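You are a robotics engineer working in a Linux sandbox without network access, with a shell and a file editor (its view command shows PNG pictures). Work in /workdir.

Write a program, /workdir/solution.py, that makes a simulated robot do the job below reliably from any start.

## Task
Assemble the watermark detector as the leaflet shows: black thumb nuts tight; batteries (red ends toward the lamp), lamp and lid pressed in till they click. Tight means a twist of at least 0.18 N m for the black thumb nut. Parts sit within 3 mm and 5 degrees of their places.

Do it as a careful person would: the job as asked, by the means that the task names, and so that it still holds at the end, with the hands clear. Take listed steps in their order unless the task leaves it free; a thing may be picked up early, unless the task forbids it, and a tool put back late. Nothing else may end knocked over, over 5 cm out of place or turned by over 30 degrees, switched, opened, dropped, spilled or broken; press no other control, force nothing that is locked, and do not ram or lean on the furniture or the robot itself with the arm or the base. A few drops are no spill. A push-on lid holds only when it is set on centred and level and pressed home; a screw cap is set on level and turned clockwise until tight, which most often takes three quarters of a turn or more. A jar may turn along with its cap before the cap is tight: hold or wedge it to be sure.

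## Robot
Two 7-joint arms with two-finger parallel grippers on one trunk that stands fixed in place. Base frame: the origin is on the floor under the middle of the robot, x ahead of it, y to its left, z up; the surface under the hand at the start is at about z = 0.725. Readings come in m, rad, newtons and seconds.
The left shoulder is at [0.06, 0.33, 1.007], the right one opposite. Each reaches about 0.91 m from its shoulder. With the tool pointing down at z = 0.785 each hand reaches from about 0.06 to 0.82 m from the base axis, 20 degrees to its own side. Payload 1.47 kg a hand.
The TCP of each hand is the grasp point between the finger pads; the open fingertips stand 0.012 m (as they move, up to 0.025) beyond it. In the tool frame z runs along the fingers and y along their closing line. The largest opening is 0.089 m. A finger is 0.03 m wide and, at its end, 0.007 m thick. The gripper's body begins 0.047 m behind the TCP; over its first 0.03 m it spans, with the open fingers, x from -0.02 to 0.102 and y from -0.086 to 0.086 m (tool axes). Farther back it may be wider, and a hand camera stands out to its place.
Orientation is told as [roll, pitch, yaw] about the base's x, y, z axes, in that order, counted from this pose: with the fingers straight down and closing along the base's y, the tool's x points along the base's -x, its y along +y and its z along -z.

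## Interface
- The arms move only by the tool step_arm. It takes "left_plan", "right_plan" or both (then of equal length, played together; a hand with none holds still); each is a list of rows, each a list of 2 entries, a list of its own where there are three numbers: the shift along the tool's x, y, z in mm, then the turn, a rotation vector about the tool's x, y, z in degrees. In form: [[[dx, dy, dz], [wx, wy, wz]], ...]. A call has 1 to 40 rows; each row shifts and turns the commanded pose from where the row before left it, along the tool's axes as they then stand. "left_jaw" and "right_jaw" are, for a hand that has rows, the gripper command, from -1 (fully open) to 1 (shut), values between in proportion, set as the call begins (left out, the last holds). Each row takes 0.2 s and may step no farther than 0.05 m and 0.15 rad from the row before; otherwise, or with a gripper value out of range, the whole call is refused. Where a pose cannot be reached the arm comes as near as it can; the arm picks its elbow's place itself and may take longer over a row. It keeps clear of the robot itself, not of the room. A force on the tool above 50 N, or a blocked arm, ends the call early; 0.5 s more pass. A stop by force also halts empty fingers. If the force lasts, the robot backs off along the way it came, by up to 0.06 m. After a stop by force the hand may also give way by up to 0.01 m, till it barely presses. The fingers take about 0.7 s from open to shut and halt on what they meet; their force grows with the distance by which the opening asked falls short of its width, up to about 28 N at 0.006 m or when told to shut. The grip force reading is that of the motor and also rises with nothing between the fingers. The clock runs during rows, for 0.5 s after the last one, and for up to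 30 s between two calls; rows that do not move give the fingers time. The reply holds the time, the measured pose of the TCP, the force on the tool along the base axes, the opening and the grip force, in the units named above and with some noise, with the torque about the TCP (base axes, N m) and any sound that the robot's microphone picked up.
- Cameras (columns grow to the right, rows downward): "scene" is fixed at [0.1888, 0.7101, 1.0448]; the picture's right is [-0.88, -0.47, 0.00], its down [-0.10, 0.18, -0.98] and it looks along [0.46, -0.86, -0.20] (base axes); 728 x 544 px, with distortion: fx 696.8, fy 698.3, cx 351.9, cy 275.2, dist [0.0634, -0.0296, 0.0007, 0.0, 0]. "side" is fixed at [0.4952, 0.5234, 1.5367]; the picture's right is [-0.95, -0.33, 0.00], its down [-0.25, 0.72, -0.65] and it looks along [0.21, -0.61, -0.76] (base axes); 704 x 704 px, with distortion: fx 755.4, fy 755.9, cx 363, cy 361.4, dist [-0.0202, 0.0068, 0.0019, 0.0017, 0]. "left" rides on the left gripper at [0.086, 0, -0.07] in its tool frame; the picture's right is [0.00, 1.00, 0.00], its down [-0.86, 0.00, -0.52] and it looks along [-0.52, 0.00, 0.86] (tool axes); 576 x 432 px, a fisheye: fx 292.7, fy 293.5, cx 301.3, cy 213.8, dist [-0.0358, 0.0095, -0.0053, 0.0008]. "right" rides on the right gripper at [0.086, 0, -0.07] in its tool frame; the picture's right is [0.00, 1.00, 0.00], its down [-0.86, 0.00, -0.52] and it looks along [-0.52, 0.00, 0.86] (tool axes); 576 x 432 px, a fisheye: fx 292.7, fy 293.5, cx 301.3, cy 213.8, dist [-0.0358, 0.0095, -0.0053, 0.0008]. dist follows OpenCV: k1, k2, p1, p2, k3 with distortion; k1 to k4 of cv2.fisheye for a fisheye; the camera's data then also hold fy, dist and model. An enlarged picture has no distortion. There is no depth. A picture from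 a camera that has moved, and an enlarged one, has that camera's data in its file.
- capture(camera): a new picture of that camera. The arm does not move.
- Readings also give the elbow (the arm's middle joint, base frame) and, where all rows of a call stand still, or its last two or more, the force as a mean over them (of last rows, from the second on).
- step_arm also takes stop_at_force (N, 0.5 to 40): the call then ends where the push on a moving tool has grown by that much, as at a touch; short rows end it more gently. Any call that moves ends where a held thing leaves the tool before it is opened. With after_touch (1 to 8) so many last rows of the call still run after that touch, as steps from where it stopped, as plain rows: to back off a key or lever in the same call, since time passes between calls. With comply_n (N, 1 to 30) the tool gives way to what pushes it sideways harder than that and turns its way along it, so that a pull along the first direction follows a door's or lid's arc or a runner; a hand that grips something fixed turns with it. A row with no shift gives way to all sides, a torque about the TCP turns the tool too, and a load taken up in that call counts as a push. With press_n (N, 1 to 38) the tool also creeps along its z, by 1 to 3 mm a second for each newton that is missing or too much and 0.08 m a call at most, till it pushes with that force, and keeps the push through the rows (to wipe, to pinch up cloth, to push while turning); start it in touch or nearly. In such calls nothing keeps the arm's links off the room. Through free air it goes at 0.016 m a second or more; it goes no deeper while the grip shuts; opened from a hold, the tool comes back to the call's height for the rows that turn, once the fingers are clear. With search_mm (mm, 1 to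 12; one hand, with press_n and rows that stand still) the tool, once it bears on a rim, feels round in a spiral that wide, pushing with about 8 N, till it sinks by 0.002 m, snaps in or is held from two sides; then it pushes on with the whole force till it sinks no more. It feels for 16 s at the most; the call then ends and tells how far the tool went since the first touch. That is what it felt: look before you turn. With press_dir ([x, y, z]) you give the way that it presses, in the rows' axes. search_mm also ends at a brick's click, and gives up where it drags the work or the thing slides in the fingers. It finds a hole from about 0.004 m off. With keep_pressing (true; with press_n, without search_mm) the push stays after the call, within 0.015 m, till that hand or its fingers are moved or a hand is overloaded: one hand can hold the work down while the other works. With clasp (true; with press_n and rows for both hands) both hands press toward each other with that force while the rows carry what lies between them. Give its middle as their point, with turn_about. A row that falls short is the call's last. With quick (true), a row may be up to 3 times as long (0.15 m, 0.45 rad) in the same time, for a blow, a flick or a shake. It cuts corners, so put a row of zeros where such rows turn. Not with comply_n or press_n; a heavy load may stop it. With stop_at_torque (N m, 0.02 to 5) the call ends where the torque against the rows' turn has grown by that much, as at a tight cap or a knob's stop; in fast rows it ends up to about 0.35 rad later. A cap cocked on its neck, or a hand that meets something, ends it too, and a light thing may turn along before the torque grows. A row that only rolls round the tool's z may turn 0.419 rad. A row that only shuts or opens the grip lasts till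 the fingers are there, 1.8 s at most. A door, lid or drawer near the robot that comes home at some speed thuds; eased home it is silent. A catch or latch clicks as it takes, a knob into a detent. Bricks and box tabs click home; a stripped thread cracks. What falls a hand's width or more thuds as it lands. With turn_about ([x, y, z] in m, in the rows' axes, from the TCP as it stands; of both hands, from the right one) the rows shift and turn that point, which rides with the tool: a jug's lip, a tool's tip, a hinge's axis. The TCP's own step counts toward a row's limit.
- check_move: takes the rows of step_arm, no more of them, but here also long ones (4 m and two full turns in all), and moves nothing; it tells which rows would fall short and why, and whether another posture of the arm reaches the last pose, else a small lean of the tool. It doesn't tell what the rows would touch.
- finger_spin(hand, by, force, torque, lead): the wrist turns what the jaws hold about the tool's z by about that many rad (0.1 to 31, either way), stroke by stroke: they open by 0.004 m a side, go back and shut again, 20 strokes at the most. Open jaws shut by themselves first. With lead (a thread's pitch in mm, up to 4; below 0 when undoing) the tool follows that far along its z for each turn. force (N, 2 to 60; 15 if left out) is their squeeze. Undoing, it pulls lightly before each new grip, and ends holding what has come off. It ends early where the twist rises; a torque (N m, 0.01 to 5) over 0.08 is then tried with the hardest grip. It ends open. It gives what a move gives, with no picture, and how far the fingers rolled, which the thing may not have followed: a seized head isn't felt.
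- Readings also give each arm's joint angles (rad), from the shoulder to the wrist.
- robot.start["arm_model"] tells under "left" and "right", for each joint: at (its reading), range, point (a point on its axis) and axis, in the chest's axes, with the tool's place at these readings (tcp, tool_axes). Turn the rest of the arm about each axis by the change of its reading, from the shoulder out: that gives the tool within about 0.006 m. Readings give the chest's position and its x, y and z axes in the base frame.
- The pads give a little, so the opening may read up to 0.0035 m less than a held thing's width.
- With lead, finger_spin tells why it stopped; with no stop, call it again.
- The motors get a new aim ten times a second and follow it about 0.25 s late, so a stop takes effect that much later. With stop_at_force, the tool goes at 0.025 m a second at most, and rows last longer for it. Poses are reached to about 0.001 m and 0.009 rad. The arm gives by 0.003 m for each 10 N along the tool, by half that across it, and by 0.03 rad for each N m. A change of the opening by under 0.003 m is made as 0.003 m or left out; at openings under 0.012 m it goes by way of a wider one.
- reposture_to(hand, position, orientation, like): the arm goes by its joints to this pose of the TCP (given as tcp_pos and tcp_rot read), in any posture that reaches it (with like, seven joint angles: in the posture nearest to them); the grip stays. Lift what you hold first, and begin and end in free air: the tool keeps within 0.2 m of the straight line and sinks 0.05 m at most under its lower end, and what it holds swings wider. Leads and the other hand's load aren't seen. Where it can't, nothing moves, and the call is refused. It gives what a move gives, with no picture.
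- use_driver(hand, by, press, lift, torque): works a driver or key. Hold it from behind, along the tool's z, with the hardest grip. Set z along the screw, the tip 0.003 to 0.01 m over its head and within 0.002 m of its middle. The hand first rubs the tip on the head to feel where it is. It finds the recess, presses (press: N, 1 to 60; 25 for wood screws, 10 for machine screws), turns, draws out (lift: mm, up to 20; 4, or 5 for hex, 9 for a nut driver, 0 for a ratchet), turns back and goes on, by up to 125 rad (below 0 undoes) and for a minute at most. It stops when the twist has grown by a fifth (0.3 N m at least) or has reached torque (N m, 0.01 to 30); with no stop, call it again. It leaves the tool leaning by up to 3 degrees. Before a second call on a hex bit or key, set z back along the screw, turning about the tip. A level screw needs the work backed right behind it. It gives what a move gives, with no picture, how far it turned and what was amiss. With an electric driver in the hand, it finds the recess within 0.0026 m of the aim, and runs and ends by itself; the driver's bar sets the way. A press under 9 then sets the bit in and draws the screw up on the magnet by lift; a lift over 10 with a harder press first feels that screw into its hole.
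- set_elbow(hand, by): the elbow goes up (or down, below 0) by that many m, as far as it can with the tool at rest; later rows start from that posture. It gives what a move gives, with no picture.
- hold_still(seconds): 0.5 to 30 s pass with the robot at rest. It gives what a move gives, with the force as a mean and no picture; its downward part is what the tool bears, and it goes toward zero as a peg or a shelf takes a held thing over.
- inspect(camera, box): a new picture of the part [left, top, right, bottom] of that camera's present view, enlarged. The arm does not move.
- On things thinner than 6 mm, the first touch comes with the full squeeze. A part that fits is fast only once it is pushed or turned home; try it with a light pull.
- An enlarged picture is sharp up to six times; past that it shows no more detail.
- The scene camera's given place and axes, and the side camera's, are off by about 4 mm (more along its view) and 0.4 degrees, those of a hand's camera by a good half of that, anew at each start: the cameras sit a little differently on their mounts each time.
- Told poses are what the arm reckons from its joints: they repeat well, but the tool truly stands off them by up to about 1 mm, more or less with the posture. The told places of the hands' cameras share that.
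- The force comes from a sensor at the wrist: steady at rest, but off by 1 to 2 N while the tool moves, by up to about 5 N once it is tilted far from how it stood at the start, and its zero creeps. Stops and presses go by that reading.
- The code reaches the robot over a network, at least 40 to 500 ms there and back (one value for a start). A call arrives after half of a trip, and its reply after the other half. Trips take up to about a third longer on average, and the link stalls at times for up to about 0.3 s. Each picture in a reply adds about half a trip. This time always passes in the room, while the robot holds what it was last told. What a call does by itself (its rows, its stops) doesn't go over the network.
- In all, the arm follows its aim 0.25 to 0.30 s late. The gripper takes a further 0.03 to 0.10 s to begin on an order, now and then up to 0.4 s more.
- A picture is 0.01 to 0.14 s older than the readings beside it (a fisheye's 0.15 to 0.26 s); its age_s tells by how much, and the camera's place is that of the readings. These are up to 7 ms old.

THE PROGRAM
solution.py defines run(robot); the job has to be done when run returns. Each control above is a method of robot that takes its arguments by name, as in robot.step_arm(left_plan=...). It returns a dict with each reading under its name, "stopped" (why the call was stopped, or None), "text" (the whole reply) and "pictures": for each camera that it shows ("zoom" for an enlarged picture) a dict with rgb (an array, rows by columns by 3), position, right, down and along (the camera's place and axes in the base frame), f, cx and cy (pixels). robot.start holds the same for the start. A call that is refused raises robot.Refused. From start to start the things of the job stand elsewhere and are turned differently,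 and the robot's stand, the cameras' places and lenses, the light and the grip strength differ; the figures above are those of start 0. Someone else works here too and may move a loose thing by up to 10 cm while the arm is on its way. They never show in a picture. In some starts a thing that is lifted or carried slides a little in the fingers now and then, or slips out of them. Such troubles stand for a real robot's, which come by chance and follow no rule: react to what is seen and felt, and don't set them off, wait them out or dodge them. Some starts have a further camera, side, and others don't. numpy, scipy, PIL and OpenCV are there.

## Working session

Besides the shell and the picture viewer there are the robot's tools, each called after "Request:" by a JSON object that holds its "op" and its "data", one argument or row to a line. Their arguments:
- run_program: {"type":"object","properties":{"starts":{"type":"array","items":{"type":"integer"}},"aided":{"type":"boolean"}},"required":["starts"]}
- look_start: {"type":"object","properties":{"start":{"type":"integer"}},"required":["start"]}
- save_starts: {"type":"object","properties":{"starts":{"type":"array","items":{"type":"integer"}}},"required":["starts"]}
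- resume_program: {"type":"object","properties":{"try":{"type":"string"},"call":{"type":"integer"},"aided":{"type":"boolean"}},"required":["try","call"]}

Start 0 reads:
clock: 0.0
left_tcp_pos: [0.4365, 0.2265, 0.9952]
left_tcp_rot: [0.0, 0.0, 0.0]
left_contact_force: [0.0, 0.0, 0.0]
left_torque: [0.0, 0.0, 0.0]
left_finger_gap: 0.0888
left_gripper_force: 0.0
left_joint angles: [0.588, -0.295, -0.288, 2.25, -0.089, 1.178, -2.796]
left_elbow: [0.0369, 0.3631, 1.3019]
right_tcp_pos: [0.4408, -0.1415, 1.0486]
right_tcp_rot: [0.0, 0.0, 0.0]
right_contact_force: [0.0, 0.0, 0.0]
right_torque: [0.0, 0.0, 0.0]
right_finger_gap: 0.0888
right_gripper_force: 0.0
right_joint angles: [1.456, -0.305, -0.867, 1.998, -0.237, 1.351, -2.478]
right_elbow: [0.093, -0.39, 1.2969]
chest position: [0.0001, 0.0001, 1.0069]
chest axes: [[1.0, 0.0004, 0.0], [-0.0004, 1.0, 0.0], [0.0, 0.0, 1.0]]
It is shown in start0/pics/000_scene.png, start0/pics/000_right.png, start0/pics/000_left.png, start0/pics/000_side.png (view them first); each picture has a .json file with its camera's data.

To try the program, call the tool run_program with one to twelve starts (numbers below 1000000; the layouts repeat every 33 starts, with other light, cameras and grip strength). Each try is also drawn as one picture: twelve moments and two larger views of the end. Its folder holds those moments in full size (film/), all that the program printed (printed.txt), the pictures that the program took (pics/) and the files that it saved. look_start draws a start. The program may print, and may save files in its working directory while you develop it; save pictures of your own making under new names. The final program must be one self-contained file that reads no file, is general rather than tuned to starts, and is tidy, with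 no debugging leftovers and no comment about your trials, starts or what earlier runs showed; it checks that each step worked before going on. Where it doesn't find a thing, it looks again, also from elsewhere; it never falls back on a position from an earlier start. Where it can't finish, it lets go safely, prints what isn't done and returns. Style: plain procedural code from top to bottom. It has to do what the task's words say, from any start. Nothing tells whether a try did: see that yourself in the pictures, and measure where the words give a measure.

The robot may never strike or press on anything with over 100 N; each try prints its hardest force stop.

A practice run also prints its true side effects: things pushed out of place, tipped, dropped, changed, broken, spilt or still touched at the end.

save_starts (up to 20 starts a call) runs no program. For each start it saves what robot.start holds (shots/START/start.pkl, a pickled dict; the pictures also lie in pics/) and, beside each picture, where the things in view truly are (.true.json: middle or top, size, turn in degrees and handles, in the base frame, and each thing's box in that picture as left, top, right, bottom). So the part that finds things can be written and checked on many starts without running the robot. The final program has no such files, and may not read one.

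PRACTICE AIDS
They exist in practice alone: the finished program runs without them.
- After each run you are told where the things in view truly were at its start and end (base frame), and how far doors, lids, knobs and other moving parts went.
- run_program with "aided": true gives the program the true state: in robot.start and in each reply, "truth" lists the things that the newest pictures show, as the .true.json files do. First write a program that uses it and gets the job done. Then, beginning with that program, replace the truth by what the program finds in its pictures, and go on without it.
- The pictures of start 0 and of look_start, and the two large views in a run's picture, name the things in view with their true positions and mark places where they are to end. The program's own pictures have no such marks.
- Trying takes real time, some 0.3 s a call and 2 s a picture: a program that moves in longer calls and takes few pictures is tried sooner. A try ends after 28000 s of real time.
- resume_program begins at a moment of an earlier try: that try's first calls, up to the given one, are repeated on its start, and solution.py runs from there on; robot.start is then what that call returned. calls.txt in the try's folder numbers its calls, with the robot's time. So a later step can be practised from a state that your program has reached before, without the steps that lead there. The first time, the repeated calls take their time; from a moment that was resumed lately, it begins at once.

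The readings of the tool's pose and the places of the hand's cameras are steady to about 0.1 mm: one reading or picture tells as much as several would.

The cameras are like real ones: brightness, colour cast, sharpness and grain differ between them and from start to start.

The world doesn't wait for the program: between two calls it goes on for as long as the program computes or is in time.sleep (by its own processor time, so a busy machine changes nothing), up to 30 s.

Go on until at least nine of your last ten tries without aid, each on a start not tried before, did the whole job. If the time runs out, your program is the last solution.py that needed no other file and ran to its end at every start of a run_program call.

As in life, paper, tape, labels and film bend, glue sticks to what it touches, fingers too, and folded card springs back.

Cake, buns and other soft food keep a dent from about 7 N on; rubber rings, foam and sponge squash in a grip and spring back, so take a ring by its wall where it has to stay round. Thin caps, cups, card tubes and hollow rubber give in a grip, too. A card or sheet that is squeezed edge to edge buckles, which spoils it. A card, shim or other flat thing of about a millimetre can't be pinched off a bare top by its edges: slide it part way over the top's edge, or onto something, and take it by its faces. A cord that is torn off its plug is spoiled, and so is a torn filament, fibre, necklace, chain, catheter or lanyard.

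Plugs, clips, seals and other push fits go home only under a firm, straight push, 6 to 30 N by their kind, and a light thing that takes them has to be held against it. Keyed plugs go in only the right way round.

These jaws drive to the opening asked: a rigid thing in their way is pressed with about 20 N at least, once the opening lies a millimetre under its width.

```bash
cd /workdir; ls -laR . | head -50; for f in start0/pics/*.json; do echo $f; cat $f; echo; done; nproc; free -g; python3 -c "import numpy, scipy, cv2, PIL, sys; print(sys.version, numpy.__version__, scipy.__version__, cv2.__version__, PIL.__version__)"; pip list 2>/dev/null | head -50
```

```text
.:
total 16
drwxr-xr-x  4 agent agent 4096 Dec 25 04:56 .
drwxr-xr-x 22 root  root  4096 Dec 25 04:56 ..
drwxr-xr-x  2 agent agent 4096 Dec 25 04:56 pics
drwxr-xr-x  3 agent agent 4096 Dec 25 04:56 start0

./pics:
total 8
drwxr-xr-x 2 agent agent 4096 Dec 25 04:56 .
drwxr-xr-x 4 agent agent 4096 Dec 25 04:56 ..

./start0:
total 12
drwxr-xr-x 3 agent agent 4096 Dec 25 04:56 .
drwxr-xr-x 4 agent agent 4096 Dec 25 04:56 ..
drwxr-xr-x 2 agent agent 4096 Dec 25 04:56 pics

./start0/pics:
total 1988
drwxr-xr-x 2 agent agent   4096 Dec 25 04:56 .
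drwxr-xr-x 3 agent agent   4096 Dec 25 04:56 ..
-rw-r--r-- 1 agent agent    272 Jan  1  1970 000_left.json
-rw-r--r-- 1 agent agent 387316 Jan  1  1970 000_left.png
-rw-r--r-- 1 agent agent    271 Jan  1  1970 000_right.json
-rw-r--r-- 1 agent agent 390901 Jan  1  1970 000_right.png
-rw-r--r-- 1 agent agent    273 Jan  1  1970 000_scene.json
-rw-r--r-- 1 agent agent 528612 Jan  1  1970 000_scene.png
-rw-r--r-- 1 agent agent    277 Jan  1  1970 000_side.json
-rw-r--r-- 1 agent agent 695646 Jan  1  1970 000_side.png
start0/pics/000_left.json
{"position": [0.3502, 0.2261, 1.0654], "right": [-0.0016, 1.0, 0.0017], "down": [0.8557, 0.0004, 0.5174], "along": [0.5175, 0.0023, -0.8557], "f": 292.7, "cx": 301.3, "cy": 213.8, "fy": 293.5, "dist": [-0.0358, 0.0095, -0.0053, 0.0008], "model": "fisheye", "age_s": 0.255}
start0/pics/000_right.json
{"position": [0.3552, -0.1418, 1.12], "right": [-0.0018, 1.0, 0.0018], "down": [0.8559, 0.0006, 0.5171], "along": [0.5171, 0.0025, -0.8559], "f": 292.7, "cx": 301.3, "cy": 213.8, "fy": 293.5, "dist": [-0.0358, 0.0095, -0.0053, 0.0008], "model": "fisheye", "age_s": 0.171}
start0/pics/000_scene.json
{"position": [0.1888, 0.7101, 1.0448], "right": [-0.8802, -0.4746, 0.0], "down": [-0.0956, 0.1772, -0.9795], "along": [0.4649, -0.8622, -0.2013], "f": 696.8, "cx": 351.9, "cy": 275.2, "fy": 698.3, "dist": [0.0634, -0.0296, 0.0007, 0.0, 0], "model": "radial", "age_s": 0.09}
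start0/pics/000_side.json
{"position": [0.4952, 0.5234, 1.5367], "right": [-0.9453, -0.3261, 0.0], "down": [-0.2482, 0.7195, -0.6486], "along": [0.2115, -0.6132, -0.7611], "f": 755.4, "cx": 363.0, "cy": 361.4, "fy": 755.9, "dist": [-0.0202, 0.0068, 0.0019, 0.0017, 0], "model": "radial", "age_s": 0.081}
2
               total        used        free      shared  buff/cache   available
Mem:               3           0           3           0           0           3
Swap:              0           0           0
3.13.15 (main, Aug  5 2026, 12:25:43) [GCC 15.3.0] 2.3.5 1.16.1 4.12.0 12.3.0
```

View /workdir/start0/pics/000_scene.png

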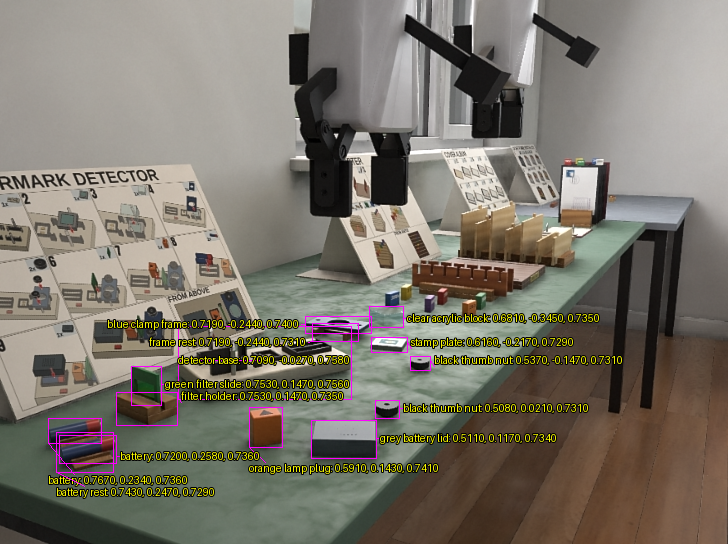

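View /workdir/start0/pics/000_right.png

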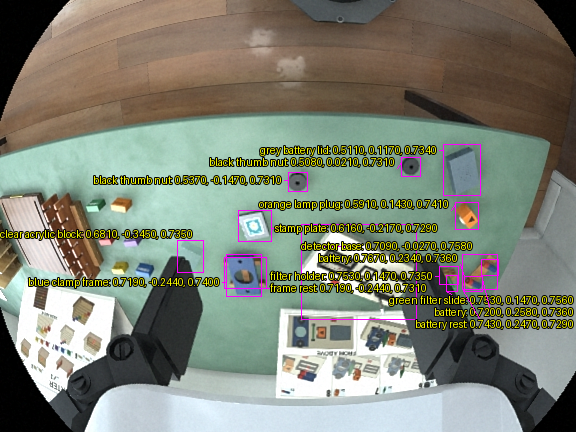

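View /workdir/start0/pics/000_left.png

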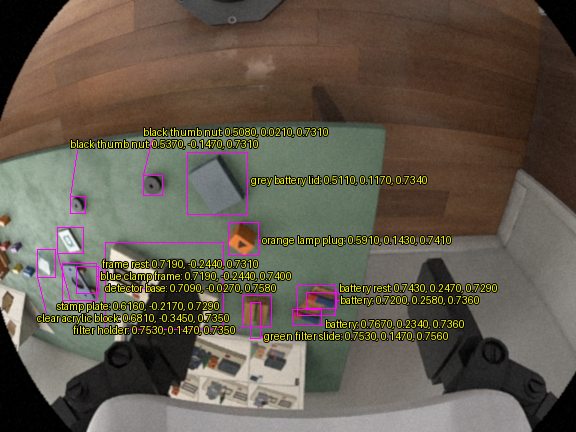

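View /workdir/start0/pics/000_side.png

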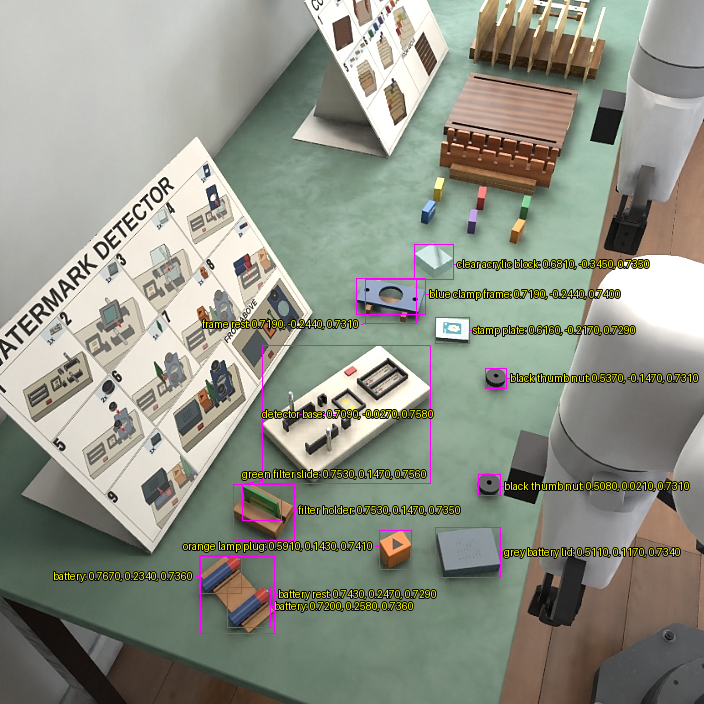

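Request:
{"op": "save_starts", "data": {
  "starts": [0,1,2,3,4,5,6,7,8,9,10,11,12,13,14,15,16,17,18,19]
}}

```text
shots/0: start.pkl, pics/000_scene.true.json, pics/000_right.true.json, pics/000_left.true.json, pics/000_side.true.json
shots/1: start.pkl, pics/000_scene.true.json, pics/000_right.true.json, pics/000_left.true.json, pics/000_side.true.json
shots/2: start.pkl, pics/000_scene.true.json, pics/000_right.true.json, pics/000_left.true.json, pics/000_side.true.json
shots/3: start.pkl, pics/000_scene.true.json, pics/000_right.true.json, pics/000_left.true.json, pics/000_side.true.json
shots/4: start.pkl, pics/000_scene.true.json, pics/000_right.true.json, pics/000_left.true.json, pics/000_side.true.json
shots/5: start.pkl, pics/000_scene.true.json, pics/000_right.true.json, pics/000_left.true.json, pics/000_side.true.json
shots/6: start.pkl, pics/000_scene.true.json, pics/000_right.true.json, pics/000_left.true.json, pics/000_side.true.json
shots/7: start.pkl, pics/000_scene.true.json, pics/000_right.true.json, pics/000_left.true.json, pics/000_side.true.json
shots/8: start.pkl, pics/000_scene.true.json, pics/000_right.true.json, pics/000_left.true.json, pics/000_side.true.json
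shots/9: start.pkl, pics/000_scene.true.json, pics/000_right.true.json, pics/000_left.true.json, pics/000_side.true.json
shots/10: start.pkl, pics/000_scene.true.json, pics/000_right.true.json, pics/000_left.true.json, pics/000_side.true.json
shots/11: start.pkl, pics/000_scene.true.json, pics/000_right.true.json, pics/000_left.true.json, pics/000_side.true.json
shots/12: start.pkl, pics/000_scene.true.json, pics/000_right.true.json, pics/000_left.true.json, pics/000_side.true.json
shots/13: start.pkl, pics/000_scene.true.json, pics/000_right.true.json, pics/000_left.true.json, pics/000_side.true.json
shots/14: start.pkl, pics/000_scene.true.json, pics/000_right.true.json, pics/000_left.true.json, pics/000_side.true.json
shots/15: start.pkl, pics/000_scene.true.json, pics/000_right.true.json, pics/000_left.true.json, pics/000_side.true.json
shots/16: start.pkl, pics/000_scene.true.json, pics/000_right.true.json, pics/000_left.true.json, pics/000_side.true.json
shots/17: start.pkl, pics/000_scene.true.json, pics/000_right.true.json, pics/000_left.true.json, pics/000_side.true.json
shots/18: start.pkl, pics/000_scene.true.json, pics/000_right.true.json, pics/000_left.true.json, pics/000_side.true.json
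shots/19: start.pkl, pics/000_scene.true.json, pics/000_right.true.json, pics/000_left.true.json, pics/000_side.true.json
```

```bash
cd /workdir; ls shots/0 shots/0/pics; cat shots/0/pics/000_side.true.json; echo; python3 -c "
import pickle
d=pickle.load(open('shots/0/start.pkl','rb'))
for k,v in d.items():
    if k=='pictures':
        for c,p in v.items(): print(c,{a:(b.shape if a=='rgb' else b) for a,b in p.items()})
    else: print(k,':',v)
"
```

```text
shots/0:
pics
start.pkl

shots/0/pics:
000_left.json
000_left.png
000_left.true.json
000_right.json
000_right.png
000_right.true.json
000_scene.json
000_scene.png
000_scene.true.json
000_side.json
000_side.png
000_side.true.json
{"time_s": 0.0, "things": [{"name": "detector base", "centre": [0.709, -0.027, 0.758], "size": [0.205, 0.104, 0.066], "yaw": 61.0, "tilt": 0, "foot_top_z": [0.725, 0.791], "box": [262, 345, 430, 483]}, {"name": "stamp plate", "centre": [0.616, -0.217, 0.729], "size": [0.04, 0.048, 0.008], "yaw": -77.0, "tilt": 0, "foot_top_z": [0.725, 0.733], "box": [435, 317, 469, 343]}, {"name": "clear acrylic block", "centre": [0.681, -0.345, 0.735], "size": [0.04, 0.048, 0.02], "yaw": -122.0, "tilt": 0, "foot_top_z": [0.725, 0.745], "box": [414, 244, 453, 279]}, {"name": "blue clamp frame", "centre": [0.719, -0.244, 0.74], "size": [0.048, 0.094, 0.006], "yaw": -86.0, "tilt": 0, "foot_top_z": [0.737, 0.743], "box": [356, 278, 425, 314]}, {"name": "green filter slide", "centre": [0.753, 0.147, 0.756], "size": [0.004, 0.048, 0.042], "yaw": -100.0, "tilt": 0, "foot_top_z": [0.735, 0.777], "box": [242, 484, 281, 520]}, {"name": "black thumb nut", "centre": [0.537, -0.147, 0.731], "size": [0.026, 0.026, 0.013], "yaw": -176.0, "tilt": 0, "foot_top_z": [0.725, 0.738], "box": [485, 368, 506, 388]}, {"name": "black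 thumb nut", "centre": [0.508, 0.021, 0.731], "size": [0.026, 0.026, 0.013], "yaw": -127.0, "tilt": 0, "foot_top_z": [0.725, 0.738], "box": [478, 474, 500, 495]}, {"name": "orange lamp plug", "centre": [0.591, 0.143, 0.741], "size": [0.026, 0.03, 0.032], "yaw": -43.0, "tilt": 0, "foot_top_z": [0.725, 0.757], "box": [379, 530, 411, 569]}, {"name": "battery", "centre": [0.72, 0.258, 0.736], "size": [0.05, 0.014, 0.014], "yaw": -118.0, "tilt": 7, "foot_top_z": [0.728, 0.744], "box": [227, 587, 270, 627]}, {"name": "battery", "centre": [0.767, 0.234, 0.736], "size": [0.05, 0.014, 0.014], "yaw": -118.0, "tilt": 7, "foot_top_z": [0.728, 0.744], "box": [199, 555, 241, 593]}, {"name": "grey battery lid", "centre": [0.511, 0.117, 0.734], "size": [0.064, 0.047, 0.019], "yaw": 26.0, "tilt": 0, "foot_top_z": [0.725, 0.744], "box": [435, 527, 500, 577]}, {"name": "battery rest", "centre": [0.743, 0.247, 0.729], "size": [0.036, 0.09, 0.008], "yaw": -118.0, "tilt": 0, "foot_top_z": [0.725, 0.732], "box": [200, 556, 274, 633]}, {"name": "filter holder", "centre": [0.753, 0.147, 0.735], "size": [0.06, 0.04, 0.02], "yaw": -10.0, "tilt": 0, "foot_top_z": [0.725, 0.745], "box": [233, 484, 294, 540]}, {"name": "frame rest", "centre": [0.719, -0.244, 0.731], "size": [0.068, 0.062, 0.012], "yaw": -86.0, "tilt": 0, "foot_top_z": [0.725, 0.737], "box": [365, 279, 416, 323]}]}
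stopped : None
text : clock: 0.0
left_tcp_pos: [0.4365, 0.2265, 0.9952]
left_tcp_rot: [0.0, 0.0, 0.0]
left_contact_force: [0.0, 0.0, 0.0]
left_torque: [0.0, 0.0, 0.0]
left_finger_gap: 0.0888
left_gripper_force: 0.0
left_joint angles: [0.588, -0.295, -0.288, 2.25, -0.089, 1.178, -2.796]
left_elbow: [0.0369, 0.3631, 1.3019]
right_tcp_pos: [0.4408, -0.1415, 1.0486]
right_tcp_rot: [0.0, 0.0, 0.0]
right_contact_force: [0.0, 0.0, 0.0]
right_torque: [0.0, 0.0, 0.0]
right_finger_gap: 0.0888
right_gripper_force: 0.0
right_joint angles: [1.456, -0.305, -0.867, 1.998, -0.237, 1.351, -2.478]
right_elbow: [0.093, -0.39, 1.2969]
chest position: [0.0001, 0.0001, 1.0069]
chest axes: [[1.0, 0.0004, 0.0], [-0.0004, 1.0, 0.0], [0.0, 0.0, 1.0]]
clock : 0.0
left_tcp_pos : [0.4365, 0.2265, 0.9952]
left_tcp_rot : [0.0, 0.0, 0.0]
left_contact_force : [0.0, 0.0, 0.0]
left_torque : [0.0, 0.0, 0.0]
left_finger_gap : 0.0888
left_gripper_force : 0.0
left_joint angles : [0.588, -0.295, -0.288, 2.25, -0.089, 1.178, -2.796]
left_elbow : [0.0369, 0.3631, 1.3019]
right_tcp_pos : [0.4408, -0.1415, 1.0486]
right_tcp_rot : [0.0, 0.0, 0.0]
right_contact_force : [0.0, 0.0, 0.0]
right_torque : [0.0, 0.0, 0.0]
right_finger_gap : 0.0888
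right_gripper_force : 0.0
right_joint angles : [1.456, -0.305, -0.867, 1.998, -0.237, 1.351, -2.478]
right_elbow : [0.093, -0.39, 1.2969]
chest position : [0.0001, 0.0001, 1.0069]
chest axes : [[1.0, 0.0004, 0.0], [-0.0004, 1.0, 0.0], [0.0, 0.0, 1.0]]
scene {'position': array([0.1888, 0.7101, 1.0448]), 'right': array([-0.8802, -0.4746,  0.    ]), 'down': array([-0.0956,  0.1772, -0.9795]), 'along': array([ 0.4649, -0.8622, -0.2013]), 'f': 696.8, 'cx': 351.9, 'cy': 275.2, 'fy': 698.3, 'dist': array([ 0.0634, -0.0296,  0.0007,  0.    ,  0.    ]), 'model': 'radial', 'age_s': 0.09, 'rgb': (544, 728, 3)}
right {'position': array([ 0.3552, -0.1418,  1.12  ]), 'right': array([-0.0018,  1.    ,  0.0018]), 'down': array([8.559e-01, 6.000e-04, 5.171e-01]), 'along': array([ 0.5171,  0.0025, -0.8559]), 'f': 292.7, 'cx': 301.3, 'cy': 213.8, 'fy': 293.5, 'dist': array([-0.0358,  0.0095, -0.0053,  0.0008]), 'model': 'fisheye', 'age_s': 0.171, 'rgb': (432, 576, 3)}
left {'position': array([0.3502, 0.2261, 1.0654]), 'right': array([-0.0016,  1.    ,  0.0017]), 'down': array([8.557e-01, 4.000e-04, 5.174e-01]), 'along': array([ 0.5175,  0.0023, -0.8557]), 'f': 292.7, 'cx': 301.3, 'cy': 213.8, 'fy': 293.5, 'dist': array([-0.0358,  0.0095, -0.0053,  0.0008]), 'model': 'fisheye', 'age_s': 0.255, 'rgb': (432, 576, 3)}
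side {'position': array([0.4952, 0.5234, 1.5367]), 'right': array([-0.9453, -0.3261,  0.    ]), 'down': array([-0.2482,  0.7195, -0.6486]), 'along': array([ 0.2115, -0.6132, -0.7611]), 'f': 755.4, 'cx': 363.0, 'cy': 361.4, 'fy': 755.9, 'dist': array([-0.0202,  0.0068,  0.0019,  0.0017,  0.    ]), 'model': 'radial', 'age_s': 0.081, 'rgb': (704, 704, 3)}
arm_model : {'left': {'at': [0.58765, -0.29566, -0.2878, 2.24938, -0.08936, 1.17792, -2.79532], 'range': [[-3.05433, 3.05433], [-2.02458, 2.05949], [-3.05433, 3.05433], [-0.05236, 3.15905], [-3.05433, 3.05433], [-1.65806, 3.10669], [-3.05433, 3.05433]], 'point': [[0.06, 0.33, 0.0], [0.06, 0.33, 0.0], [-0.011, 0.3773, 0.2803], [0.0373, 0.363, 0.295], [0.3651, 0.2522, 0.2351], [0.3651, 0.2522, 0.2351], [0.4365, 0.2264, 0.1381]], 'axis': [[0.0, 0.0, -1.0], [0.5545, 0.8322, 0.0], [0.2425, -0.1616, -0.9566], [0.3057, 0.9485, -0.0827], [-0.869, 0.3135, 0.3829], [0.3393, 0.9407, -0.0002], [0.0002, 0.0002, 1.0]], 'slides': [False, False, False, False, False, False, False], 'tcp': [0.4365, 0.2263, -0.0117], 'tool_axes': [[-1.0, -0.0001, 0.0002], [-0.0001, 1.0, -0.0002], [-0.0002, -0.0002, -1.0]]}, 'right': {'at': [1.45508, -0.30596, -0.86795, 1.99858, -0.23754, 1.35088, -2.47802], 'range': [[-3.05433, 3.05433], [-2.02458, 2.05949], [-3.05433, 3.05433], [-0.05236, 3.15905], [-3.05433, 3.05433], [-1.65806, 3.10669], [-3.05433, 3.05433]], 'point': [[0.06, -0.33, 0.0], [0.06, -0.33, 0.0], [0.0498, -0.4177, 0.2794], [0.0933, -0.3902, 0.2896], [0.3808, -0.1885, 0.2883], [0.3808, -0.1885, 0.2883], [0.4407, -0.1417, 0.1913]], 'axis': [[0.0, 0.0, 1.0], [-0.9933, 0.1154, 0.0], [-0.0348, -0.2993, 0.9535], [-0.5581, 0.7973, 0.2299], [0.7688, 0.6011, -0.2184], [-0.6159, 0.7878, 0.0003], [-0.0004, 0.0001, -1.0]], 'slides': [False, False, False,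 False, False, False, False], 'tcp': [0.4406, -0.1417, 0.0415], 'tool_axes': [[-1.0, 0.0, 0.0004], [0.0, 1.0, 0.0001], [-0.0004, 0.0001, -1.0]]}}
```

Request:
{"op": "save_starts", "data": {
  "starts": [20,21,22,23,24,25,26,27,28,29,30,31,32]
}}

```text
shots/20: start.pkl, pics/000_scene.true.json, pics/000_right.true.json, pics/000_left.true.json, pics/000_side.true.json
shots/21: start.pkl, pics/000_scene.true.json, pics/000_right.true.json, pics/000_left.true.json, pics/000_side.true.json
shots/22: start.pkl, pics/000_scene.true.json, pics/000_right.true.json, pics/000_left.true.json, pics/000_side.true.json
shots/23: start.pkl, pics/000_scene.true.json, pics/000_right.true.json, pics/000_left.true.json, pics/000_side.true.json
shots/24: start.pkl, pics/000_scene.true.json, pics/000_right.true.json, pics/000_left.true.json, pics/000_side.true.json
shots/25: start.pkl, pics/000_scene.true.json, pics/000_right.true.json, pics/000_left.true.json, pics/000_side.true.json
shots/26: start.pkl, pics/000_scene.true.json, pics/000_right.true.json, pics/000_left.true.json, pics/000_side.true.json
shots/27: start.pkl, pics/000_scene.true.json, pics/000_right.true.json, pics/000_left.true.json, pics/000_side.true.json
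shots/28: start.pkl, pics/000_scene.true.json, pics/000_right.true.json, pics/000_left.true.json, pics/000_side.true.json
shots/29: start.pkl, pics/000_scene.true.json, pics/000_right.true.json, pics/000_left.true.json, pics/000_side.true.json
shots/30: start.pkl, pics/000_scene.true.json, pics/000_right.true.json, pics/000_left.true.json, pics/000_side.true.json
shots/31: start.pkl, pics/000_scene.true.json, pics/000_right.true.json, pics/000_left.true.json, pics/000_side.true.json
shots/32: start.pkl, pics/000_scene.true.json, pics/000_right.true.json, pics/000_left.true.json, pics/000_side.true.json
```

```bash
cd /workdir; cat > tab.py <<'E'
import json,glob,pickle
import numpy as np
short={'detector base':'base','stamp plate':'stamp','clear acrylic block':'block','blue clamp frame':'frame','green filter slide':'filt','black thumb nut':'nut','orange lamp plug':'lamp','battery':'bat','grey battery lid':'lid','battery rest':'brest','filter holder':'fhold','frame rest':'frest'}
def truth(s):
    out=[]
    for f in sorted(glob.glob(f'shots/{s}/pics/*.true.json')):
        for t in json.load(open(f))['things']:
            if not any(o['name']==t['name'] and o['centre']==t['centre'] for o in out): out.append(t)
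    return out
if __name__=='__main__':
  for s in range(33):
    T=truth(s)
    d=pickle.load(open(f'shots/{s}/start.pkl','rb'))
    print(s,list(d['pictures']), d['left_tcp_pos'],d['right_tcp_pos'], 'z0',min(t['foot_top_z'][0] for t in T))
    T.sort(key=lambda t:list(short).index(t['name']) if t['name'] in short else 99)
    print('   ',' '.join(f"{short.get(t['name'],t['name'])}({t['centre'][0]*1000:.0f},{t['centre'][1]*1000:.0f},{t['yaw']:.0f})" for t in T if t['name'] not in('battery rest','filter holder','frame rest')))
E
python3 tab.py; python3 -c "
from tab import *
S={}
for s in range(33):
    for t in truth(s): S.setdefault(t['name'],set()).add((tuple(t['size']),t['tilt']))
for k,v in S.items(): print(k,v)
"
```

```text
0 ['scene', 'right', 'left', 'side'] [0.4365, 0.2265, 0.9952] [0.4408, -0.1415, 1.0486] z0 0.725
    base(709,-27,61) stamp(616,-217,-77) block(681,-345,-122) frame(719,-244,-86) filt(753,147,-100) nut(537,-147,-176) nut(508,21,-127) lamp(591,143,-43) bat(720,258,-118) bat(767,234,-118) lid(511,117,26)
1 ['scene', 'right', 'left', 'side'] [0.4242, 0.1842, 1.032] [0.4772, -0.2901, 1.0069] z0 0.725
    base(687,-65,-70) stamp(570,-269,-87) block(581,-350,-120) frame(709,-320,-116) filt(762,109,-108) nut(912,-363,-142) nut(770,-217,-145) lamp(665,118,-77) bat(657,235,-96) bat(709,230,-96) lid(523,52,-156) orange index tab(570,-505,-99) purple index tab(645,-505,-81) green index tab(570,-570,-88)
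2 ['scene', 'right', 'left', 'side'] [0.5492, 0.3419, 0.9761] [0.4316, -0.1677, 1.0248] z0 0.725
    base(685,91,-148) stamp(589,-60,-114) block(505,-138,-106) frame(719,-178,-93) filt(797,265,-76) nut(582,-163,-97) nut(676,-45,112) lamp(647,219,-85) bat(757,338,-93) bat(808,335,-93) lid(507,-3,-118) orange index tab(570,-355,-99) purple index tab(645,-355,-81) green index tab(570,-420,-88)
3 ['scene', 'right', 'left', 'side'] [0.4079, 0.2196, 1.0414] [0.4521, -0.0992, 0.9913] z0 0.725
    base(579,66,-151) stamp(526,-170,-80) block(501,-288,-63) frame(634,-163,-80) filt(667,214,-92) nut(431,-22,10) nut(563,-336,-175) lamp(561,246,-53) bat(621,322,-105) bat(672,309,-105) lid(406,289,31) orange index tab(470,-405,-99) purple index tab(545,-405,-82)
4 ['scene', 'right', 'left', 'side'] [0.5487, 0.3084, 1.0108] [0.5447, -0.2401, 0.9873] z0 0.725
    base(592,15,-75) stamp(509,-162,-72) block(490,-242,-74) frame(650,-160,-101) filt(664,214,-87) nut(415,-9,179) nut(777,-231,-75) lamp(443,68,-65) bat(621,298,-81) bat(672,306,-81) lid(411,209,47) purple index tab(545,-405,-81) orange index tab(470,-405,-99) blue index tab(620,-405,-98)
5 ['scene', 'right', 'left', 'side'] [0.4731, 0.2506, 0.9964] [0.4188, -0.1969, 1.0707] z0 0.725
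    base(475,5,-81) stamp(415,-196,-87) block(542,-160,-69) frame(644,-98,-109) filt(645,147,-60) nut(678,-184,109) nut(570,-270,8) lamp(397,185,-95) bat(543,323,-86) bat(595,327,-86) lid(627,22,-21) orange index tab(420,-405,-99) purple index tab(495,-405,-81) blue index tab(570,-405,-98)
6 ['scene', 'right', 'left', 'side'] [0.5432, 0.357, 0.9737] [0.4335, -0.1621, 1.0574] z0 0.725
    base(497,102,69) stamp(545,-124,-81) block(462,-186,-69) frame(668,-177,-66) filt(662,39,-127) nut(469,-49,104) nut(765,-71,-176) lamp(683,112,-27) bat(715,232,-66) bat(763,253,-66) lid(527,271,-127) orange index tab(520,-455,-99)
7 ['scene', 'right', 'left', 'side'] [0.4539, 0.237, 0.9979] [0.4445, -0.1296, 1.0397] z0 0.725
    base(554,89,-56) stamp(570,-80,-93) block(574,-223,-92) frame(655,-157,-82) filt(744,215,-86) nut(690,-58,40) nut(682,-264,-109) lamp(645,237,-78) bat(709,327,-88) bat(760,329,-88) lid(479,312,16) orange index tab(520,-355,-99) purple index tab(595,-355,-82)
8 ['scene', 'right', 'left', 'side'] [0.417, 0.2006, 1.0338] [0.4405, -0.1416, 1.0608] z0 0.725
    base(671,-30,-3) stamp(649,-132,-71) block(550,-134,-111) frame(755,-203,-99) filt(778,71,-107) nut(598,-251,180) nut(622,-322,-121) lamp(656,197,-78) bat(681,320,-88) bat(733,322,-88) lid(598,116,-63)
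9 ['scene', 'right', 'left', 'side'] [0.4266, 0.1789, 1.0323] [0.4228, -0.1885, 1.0445] z0 0.725
    base(699,-95,90) stamp(564,-258,-69) block(491,-286,-96) frame(716,-283,-98) filt(744,122,-76) nut(520,-186,-121) nut(576,-400,-160) lamp(670,91,-81) bat(835,165,-58) bat(879,192,-58) lid(592,193,-5)
10 ['scene', 'right', 'left', 'side'] [0.2934, 0.6555, 1.04] [0.38, -0.0944, 1.0667] z0 0.725
    base(546,94,104) stamp(499,-108,-66) block(602,-236,-134) frame(670,-101,-91) filt(760,240,-85) nut(704,-190,55) nut(703,20,-74) lamp(693,175,-92) bat(647,341,-102) bat(697,329,-102) lid(536,318,-27) orange index tab(520,-355,-99)
11 ['scene', 'right', 'left', 'side'] [0.4395, 0.1448, 1.0242] [0.5678, -0.3205, 1.0129] z0 0.725
    base(618,-60,-180) stamp(605,-308,-100) block(698,-358,-82) frame(699,-278,-94) filt(778,-4,-104) nut(509,-174,120) nut(593,-210,125) lamp(750,65,-41) bat(690,216,-87) bat(742,218,-87) lid(526,58,16) orange index tab(570,-505,-99) purple index tab(645,-505,-81) blue index tab(720,-505,-98) green index tab(570,-570,-88)
12 ['scene', 'right', 'left', 'side'] [0.4819, 0.23, 1.0001] [0.4473, -0.1194, 1.0275] z0 0.725
    base(634,42,76) stamp(500,-113,-103) block(568,-237,-83) frame(732,-213,-107) filt(692,235,-86) nut(481,-219,-127) nut(692,-330,-82) lamp(597,199,-75) bat(707,320,-92) bat(759,319,-92) lid(541,279,-35) orange index tab(520,-405,-99) purple index tab(595,-405,-82)
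13 ['scene', 'right', 'left', 'side'] [0.4033, 0.2272, 1.0295] [0.4355, -0.1562, 1.0116] z0 0.725
    base(559,51,-40) stamp(478,-177,-50) block(490,-255,-116) frame(713,-125,-107) filt(726,200,-88) nut(662,-247,-132) nut(726,-255,58) lamp(730,77,-87) bat(690,269,-66) bat(738,290,-66) lid(583,318,36) orange index tab(520,-405,-99) purple index tab(595,-405,-81) green index tab(520,-470,-88)
14 ['scene', 'right', 'left', 'side'] [0.4516, 0.2321, 1.0445] [0.4499, -0.224, 1.0023] z0 0.725
    base(602,-37,-177) stamp(623,-162,-88) block(626,-254,-108) frame(729,-182,-110) filt(654,77,-108) nut(546,-191,-54) nut(544,-246,98) lamp(778,197,-81) bat(640,306,-125) bat(683,276,-125) lid(523,95,84) orange index tab(570,-405,-99) purple index tab(645,-405,-81) green index tab(570,-470,-88)
15 ['scene', 'right', 'left', 'side'] [0.5632, 0.2244, 0.9876] [0.4024, -0.2288, 1.0507] z0 0.725
    base(641,-69,157) stamp(474,-84,-101) block(662,-312,-116) frame(680,-229,-80) filt(704,139,-69) nut(469,-326,39) nut(566,-302,-13) lamp(594,118,-33) bat(612,263,-86) bat(664,266,-86) lid(463,47,-164) orange index tab(520,-455,-99) purple index tab(595,-455,-81)
16 ['scene', 'right', 'left', 'side'] [0.4166, 0.2012, 1.0776] [0.4308, -0.1688, 1.0179] z0 0.725
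    base(458,16,-77) stamp(516,-155,-83) block(504,-300,-103) frame(670,-182,-105) filt(657,230,-99) nut(574,-312,7) nut(697,-315,-42) lamp(589,217,-33) bat(610,316,-101) bat(661,306,-101) lid(643,36,67) orange index tab(470,-405,-99) purple index tab(545,-405,-81) blue index tab(620,-405,-98) green index tab(470,-470,-88)
17 ['scene', 'right', 'left', 'side'] [0.4838, 0.2914, 1.0041] [0.4532, -0.2012, 1.0] z0 0.725
    base(661,52,89) stamp(503,-90,-82) block(584,-235,-95) frame(696,-213,-105) filt(733,205,-106) nut(526,78,-67) nut(468,-299,103) lamp(597,222,-92) bat(638,296,-88) bat(690,298,-88) lid(512,176,110) orange index tab(520,-405,-99) purple index tab(595,-405,-81)
18 ['scene', 'right', 'left', 'side'] [0.4835, 0.2911, 1.0203] [0.3759, -0.1093, 1.0772] z0 0.725
    base(505,53,93) stamp(507,-99,-70) block(453,-228,-81) frame(665,-139,-62) filt(650,233,-66) nut(684,47,171) nut(566,-234,-180) lamp(479,211,-66) bat(621,343,-93) bat(672,340,-93) lid(499,327,91) orange index tab(470,-355,-99)
19 ['scene', 'right', 'left', 'side'] [0.5678, 0.3517, 1.0328] [0.4378, -0.1506, 1.0485] z0 0.725
    base(621,-33,6) stamp(630,-183,-110) block(527,-210,-92) frame(725,-194,-88) filt(669,112,-90) nut(776,-307,-130) nut(787,133,174) lamp(750,179,-98) bat(694,276,-93) bat(746,274,-93) lid(533,285,125) orange index tab(570,-405,-99)
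20 ['scene', 'right', 'left', 'side'] [0.436, 0.3462, 1.0086] [0.3868, -0.0621, 1.067] z0 0.725
    base(517,189,86) stamp(535,-54,-90) block(576,-237,-66) frame(695,-87,-96) filt(789,138,-65) nut(649,-235,-172) nut(638,48,116) lamp(653,117,-80) bat(741,306,-102) bat(792,294,-102) lid(639,282,141)
21 ['scene', 'right', 'left', 'side'] [0.4598, 0.2709, 1.0181] [0.4381, -0.1504, 1.0515] z0 0.725
    base(551,22,-26) stamp(537,-237,-83) block(539,-332,-71) frame(688,-276,-88) filt(724,143,-125) nut(657,-151,146) nut(716,-87,1) lamp(757,32,-78) bat(699,220,-90) bat(751,220,-90) lid(577,232,-101) orange index tab(520,-455,-99)
22 ['scene', 'right', 'left', 'side'] [0.4933, 0.0923, 1.0032] [0.4809, -0.4456, 1.0152] z0 0.725
    base(556,-205,7) stamp(559,-336,-85) block(606,-445,-66) frame(661,-351,-102) filt(624,-23,-63) nut(702,-499,-3) nut(459,-349,61) lamp(705,19,-45) bat(617,147,-127) bat(658,116,-127) lid(487,-80,178) orange index tab(520,-555,-99) purple index tab(595,-555,-81) green index tab(520,-620,-88)
23 ['scene', 'right', 'left', 'side'] [0.4552, 0.0861, 1.0223] [0.5742, -0.3228, 0.998] z0 0.725
    base(514,-60,166) stamp(579,-288,-82) block(464,-318,-102) frame(745,-291,-101) filt(731,14,-105) nut(620,-186,121) nut(647,-425,-117) lamp(494,46,-84) bat(592,224,-113) bat(640,204,-113) lid(697,-69,59) purple index tab(595,-505,-81) orange index tab(520,-505,-99) blue index tab(670,-505,-98) red index tab(595,-570,-83)
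24 ['scene', 'right', 'left', 'side'] [0.5603, 0.3601, 1.0203] [0.458, -0.0679, 1.0087] z0 0.725
    base(459,79,20) stamp(460,-136,-55) block(357,-169,-96) frame(599,-70,-63) filt(614,291,-115) nut(576,-146,3) nut(463,-38,83) lamp(628,127,-95) bat(446,324,-79) bat(497,334,-79) lid(366,239,11) purple index tab(495,-355,-81) orange index tab(420,-355,-99)
25 ['scene', 'right', 'left', 'side'] [0.4284, 0.175, 1.0402] [0.5456, -0.2484, 0.9746] z0 0.725
    base(659,-7,-95) stamp(559,-158,-87) block(671,-284,-75) frame(673,-196,-71) filt(668,265,-91) nut(545,-66,-90) nut(446,-79,-149) lamp(627,156,-32) bat(743,310,-64) bat(790,333,-64) lid(470,74,-25) orange index tab(520,-405,-99) purple index tab(595,-405,-81) blue index tab(670,-405,-98) green index tab(520,-470,-88)
26 ['scene', 'right', 'left', 'side'] [0.4418, 0.1376, 1.0062] [0.4113, -0.323, 1.0322] z0 0.725
    base(582,-90,179) stamp(407,-169,-60) block(596,-389,-82) frame(625,-286,-118) filt(645,20,-93) nut(732,-360,-52) nut(503,-407,15) lamp(542,53,-38) bat(651,169,-81) bat(702,177,-81) lid(453,68,36) orange index tab(470,-505,-99) purple index tab(545,-505,-81)
27 ['scene', 'right', 'left', 'side'] [0.4532, 0.0902, 0.9915] [0.4008, -0.2308, 1.075] z0 0.725
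    base(583,-127,153) stamp(552,-306,-66) block(530,-409,-100) frame(748,-349,-86) filt(759,-28,-92) nut(753,-213,71) nut(684,-416,-12) lamp(587,75,-47) bat(720,174,-109) bat(769,156,-109) lid(509,34,-157)
28 ['scene', 'right', 'left', 'side'] [0.4071, 0.2203, 1.0778] [0.4364, -0.1564, 1.0277] z0 0.725
    base(537,57,-144) stamp(483,-115,-50) block(618,-261,-117) frame(658,-172,-72) filt(729,248,-78) nut(660,-331,-140) nut(715,-31,99) lamp(697,170,-48) bat(543,292,-63) bat(589,316,-63) lid(715,73,28) orange index tab(520,-405,-99) purple index tab(595,-405,-81) green index tab(520,-470,-88)
29 ['scene', 'right', 'left', 'side'] [0.5705, 0.1604, 0.974] [0.5813, -0.2999, 1.0188] z0 0.725
    base(658,-99,133) stamp(463,-184,-115) block(494,-349,-98) frame(676,-325,-75) filt(728,96,-126) nut(560,-343,-62) nut(713,-433,48) lamp(530,119,-81) bat(593,227,-108) bat(643,211,-108) lid(490,-56,-127) purple index tab(595,-505,-81) orange index tab(520,-505,-99)
30 ['scene', 'right', 'left', 'side'] [0.4222, 0.19, 1.0123] [0.4914, -0.2443, 0.9698] z0 0.725
    base(702,-23,-96) stamp(523,-156,-77) block(676,-190,-86) frame(783,-189,-72) filt(766,181,-80) nut(605,-176,-36) nut(668,-279,-7) lamp(669,169,-73) bat(670,263,-93) bat(722,260,-93) lid(520,-51,100) orange index tab(570,-455,-99) purple index tab(645,-455,-81) green index tab(570,-520,-88) blue index tab(720,-455,-98)
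31 ['scene', 'right', 'left', 'side'] [0.4258, 0.1806, 1.0533] [0.4401, -0.1424, 1.0553] z0 0.725
    base(600,40,63) stamp(528,-210,-107) block(529,-298,-127) frame(670,-179,-63) filt(642,204,-85) nut(414,-9,156) nut(681,-263,-130) lamp(555,225,-40) bat(701,291,-100) bat(752,281,-100) lid(439,119,15) orange index tab(470,-405,-99) purple index tab(545,-405,-81) blue index tab(620,-405,-98)
32 ['scene', 'right', 'left', 'side'] [0.4117, 0.2111, 1.0468] [0.4398, -0.1444, 1.0206] z0 0.725
    base(552,50,-177) stamp(486,-150,-109) block(595,-306,-79) frame(643,-221,-115) filt(666,155,-87) nut(409,9,-11) nut(593,-130,-37) lamp(568,167,-84) bat(641,224,-59) bat(686,251,-59) lid(495,220,161) orange index tab(470,-455,-99) purple index tab(545,-455,-81)
detector base {((0.205, 0.104, 0.066), 0)}
stamp plate {((0.04, 0.048, 0.008), 0)}
clear acrylic block {((0.04, 0.048, 0.02), 0)}
blue clamp frame {((0.048, 0.094, 0.006), 0)}
green filter slide {((0.004, 0.048, 0.042), 0)}
black thumb nut {((0.026, 0.026, 0.013), 0)}
orange lamp plug {((0.026, 0.03, 0.032), 0)}
battery {((0.05, 0.014, 0.014), 7)}
grey battery lid {((0.064, 0.047, 0.019), 0)}
battery rest {((0.036, 0.09, 0.008), 0)}
filter holder {((0.06, 0.04, 0.02), 0)}
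frame rest {((0.068, 0.062, 0.012), 0)}
orange index tab {((0.032, 0.012, 0.026), 0)}
purple index tab {((0.032, 0.012, 0.026), 0)}
green index tab {((0.032, 0.012, 0.026), 0)}
blue index tab {((0.032, 0.012, 0.026), 0)}
red index tab {((0.032, 0.012, 0.026), 0)}
```

```bash
cd /workdir; cat > lib0.py <<'E'
import numpy as np, cv2, pickle
from scipy.spatial.transform import Rotation as Rot
R0=np.diag([-1.,1.,-1.])
def toolR(rpy): return Rot.from_euler('xyz',rpy).as_matrix()@R0
def down(yaw,pitch=0,roll=0): return (Rot.from_euler('z',yaw,degrees=True)*Rot.from_euler('y',pitch,degrees=True)*Rot.from_euler('x',roll,degrees=True)).as_matrix()@R0
S={}
def init(robot):
    S['r']=robot; S['last']=robot.start
    for h in('left','right'):
        S[h]=(np.array(robot.start[h+'_tcp_pos']),toolR(robot.start[h+'_tcp_rot']))
def rows(p0,Ra,p1,Rb,step=0.04,ang=0.13,nmin=1):
    rv=Rot.from_matrix(Ra.T@Rb).as_rotvec()
    n=int(max(nmin,np.ceil(np.linalg.norm(p1-p0)/step),np.ceil(np.linalg.norm(rv)/ang)))
    out=[];R=Ra
    for i in range(n):
        out.append([(R.T@(p1-p0)/n*1000).tolist(),np.degrees(rv/n).tolist()])
        R=R@Rot.from_rotvec(rv/n).as_matrix()
    return out
def meas(h): return np.array(S['last'][h+'_tcp_pos']),toolR(S['last'][h+'_tcp_rot'])
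def go(h,p,R=None,step=0.04,jaw=None,**kw):
    p0,Ra=meas(h); R=Ra if R is None else R
    pl=rows(p0,Ra,np.array(p,float),R,step)
    while pl:
        a={h+'_plan':pl[:40]}; pl=pl[40:]
        if jaw is not None: a[h+'_jaw']=jaw
        r=S['r'].step_arm(**a,**kw); S['last']=r
    print('go',h,np.round(p,4),'->',r[h+'_tcp_pos'],r[h+'_tcp_rot'],r[h+'_contact_force'],r['stopped'],list(r['pictures']))
    return r
def save(name,pic):
    cv2.imwrite(name+'.png',pic['rgb'][...,::-1]); pickle.dump(pic,open(name+'.pkl','wb'))
E
cat > body.py <<'E'
def run(robot):
    init(robot)
    r=robot.inspect(camera='side',box=[0,130,330,560]); print(r['text']); save('z_side',r['pictures']['zoom'])
    print({k:(v.shape if k=='rgb' else v) for k,v in r['pictures']['zoom'].items()})
    r=go('left',[0.45,0.40,1.05]); print(r['text'])
    r=go('right',[0.70,0.06,1.02],down(0,-25)); print(r['text'])
    r=robot.capture(camera='right'); save('c0',r['pictures']['right']); print(r['text'])
    for i,b in enumerate([[150,100,450,325],[100,60,300,210],[280,60,480,210],[100,180,300,330],[280,180,480,330]]):
        r=robot.inspect(camera='right',box=b); save(f'z{i}',r['pictures']['zoom'])
        print({k:(v.shape if k=='rgb' else v) for k,v in r['pictures']['zoom'].items()})
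    print(r.keys()); print(r.get('truth'))
E
cat lib0.py body.py > solution.py
```

```text
(no output)
```

Request:
{"op": "run_program", "data": {
  "starts": [0],
  "aided": true
}}

```text
start 0: the program ran to its end; ended at 5 s after 9 calls; force stops 0; side effects: none; picture: runs/003_start0/film.png
truly, at the start (base frame, m): detector base middle [0.709, -0.027, 0.758], turned 61.0 degrees; stamp plate middle [0.616, -0.217, 0.729], turned -77.0 degrees; clear acrylic block middle [0.681, -0.345, 0.735], turned -122.0 degrees; blue clamp frame middle [0.719, -0.244, 0.74], turned -86.0 degrees; green filter slide middle [0.753, 0.147, 0.756], turned -100.0 degrees; black thumb nut middle [0.537, -0.147, 0.731], turned -176.0 degrees; black thumb nut middle [0.508, 0.021, 0.731], turned -127.0 degrees; orange lamp plug middle [0.591, 0.143, 0.741], turned -43.0 degrees; battery middle [0.72, 0.258, 0.736], turned -118.0 degrees; battery middle [0.767, 0.234, 0.736], turned -118.0 degrees; grey battery lid middle [0.511, 0.117, 0.734], turned 26.0 degrees; battery rest middle [0.743, 0.247, 0.729], turned -118.0 degrees; filter holder middle [0.753, 0.147, 0.735], turned -10.0 degrees; frame rest middle [0.719, -0.244, 0.731], turned -86.0 degrees
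truly, at the end (base frame, m): detector base middle [0.709, -0.027, 0.758], turned 61.0 degrees; stamp plate middle [0.616, -0.217, 0.729], turned -77.0 degrees; clear acrylic block middle [0.681, -0.345, 0.735], turned -122.0 degrees; blue clamp frame middle [0.719, -0.244, 0.74], turned -86.0 degrees; green filter slide middle [0.753, 0.147, 0.756], turned -100.0 degrees; black thumb nut middle [0.537, -0.147, 0.731], turned -176.0 degrees; black thumb nut middle [0.508, 0.021, 0.731], turned -127.0 degrees; orange lamp plug middle [0.591, 0.143, 0.741], turned -43.0 degrees; battery middle [0.72, 0.258, 0.736], turned -118.0 degrees; battery middle [0.767, 0.234, 0.736], turned -118.0 degrees; grey battery lid middle [0.511, 0.117, 0.734], turned 26.0 degrees; filter holder middle [0.753, 0.147, 0.735], turned -10.0 degrees; leaflet middle [0.934, 0.018, 0.858], turned -95.0 degrees; battery rest middle [0.743, 0.247, 0.729], turned -118.0 degrees; frame rest middle [0.719, -0.244, 0.731], turned -86.0 degrees
: array([2.0e-04, 1.0e+00, 1.7e-03]), 'down': array([ 0.5576, -0.0015,  0.8301]), 'along': array([ 8.301e-01,  8.000e-04, -5.576e-01]), 'f': 682.0, 'cx': 52.6, 'cy': 164.2, 'age_s': 0.184, 'rgb': (576, 576, 3)}
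dict_keys(['stopped', 'text', '2.33 times; it has an f, cx and cy of its own', 'truth', 'pictures'])
[{'name': 'detector base', 'centre': [0.709, -0.027, 0.758], 'size': [0.205, 0.104, 0.066], 'yaw': 61.0, 'tilt': 0, 'foot_top_z': [0.725, 0.791]}, {'name': 'stamp plate', 'centre': [0.616, -0.217, 0.729], 'size': [0.04, 0.048, 0.008], 'yaw': -77.0, 'tilt': 0, 'foot_top_z': [0.725, 0.733]}, {'name': 'clear acrylic block', 'centre': [0.681, -0.345, 0.735], 'size': [0.04, 0.048, 0.02], 'yaw': -122.0, 'tilt': 0, 'foot_top_z': [0.725, 0.745]}, {'name': 'blue clamp frame', 'centre': [0.719, -0.244, 0.74], 'size': [0.048, 0.094, 0.006], 'yaw': -86.0, 'tilt': 0, 'foot_top_z': [0.737, 0.743]}, {'name': 'green filter slide', 'centre': [0.753, 0.147, 0.756], 'size': [0.004, 0.048, 0.042], 'yaw': -100.0, 'tilt': 0, 'foot_top_z': [0.735, 0.777]}, {'name': 'black thumb nut', 'centre': [0.537, -0.147, 0.731], 'size': [0.026, 0.026, 0.013], 'yaw': -176.0, 'tilt': 0, 'foot_top_z': [0.725, 0.738]}, {'name': 'black thumb nut', 'centre': [0.508, 0.021, 0.731], 'size': [0.026, 0.026, 0.013], 'yaw': -127.0, 'tilt': 0, 'foot_top_z': [0.725, 0.738]}, {'name': 'orange lamp plug', 'centre': [0.591, 0.143, 0.741], 'size': [0.026, 0.03, 0.032], 'yaw': -43.0, 'tilt': 0, 'foot_top_z': [0.725, 0.757]}, {'name': 'battery', 'centre': [0.72, 0.258, 0.736], 'size': [0.05, 0.014, 0.014], 'yaw': -118.0, 'tilt': 7, 'foot_top_z': [0.728, 0.744]}, {'name': 'battery', 'centre': [0.767, 0.234, 0.736], 'size': [0.05, 0.014, 0.014], 'yaw': -118.0, 'tilt': 7, 'foot_top_z': [0.728, 0.744]}, {'name': 'grey battery lid', 'centre': [0.511, 0.117, 0.734], 'size': [0.064, 0.047, 0.019], 'yaw': 26.0, 'tilt': 0, 'foot_top_z': [0.725, 0.744]}, {'name': 'filter holder', 'centre': [0.753, 0.147, 0.735], 'size': [0.06, 0.04, 0.02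], 'yaw': -10.0, 'tilt': 0, 'foot_top_z': [0.725, 0.745]}, {'name': 'leaflet', 'centre': [0.934, 0.018, 0.858], 'size': [0.42, 0.193, 0.265], 'yaw': -95.0, 'tilt': 0, 'foot_top_z': [0.725, 0.99]}, {'name': 'battery rest', 'centre': [0.743, 0.247, 0.729], 'size': [0.036, 0.09, 0.008], 'yaw': -118.0, 'tilt': 0, 'foot_top_z': [0.725, 0.732]}, {'name': 'frame rest', 'centre': [0.719, -0.244, 0.731], 'size': [0.068, 0.062, 0.012], 'yaw': -86.0, 'tilt': 0, 'foot_top_z': [0.725, 0.737]}]
```

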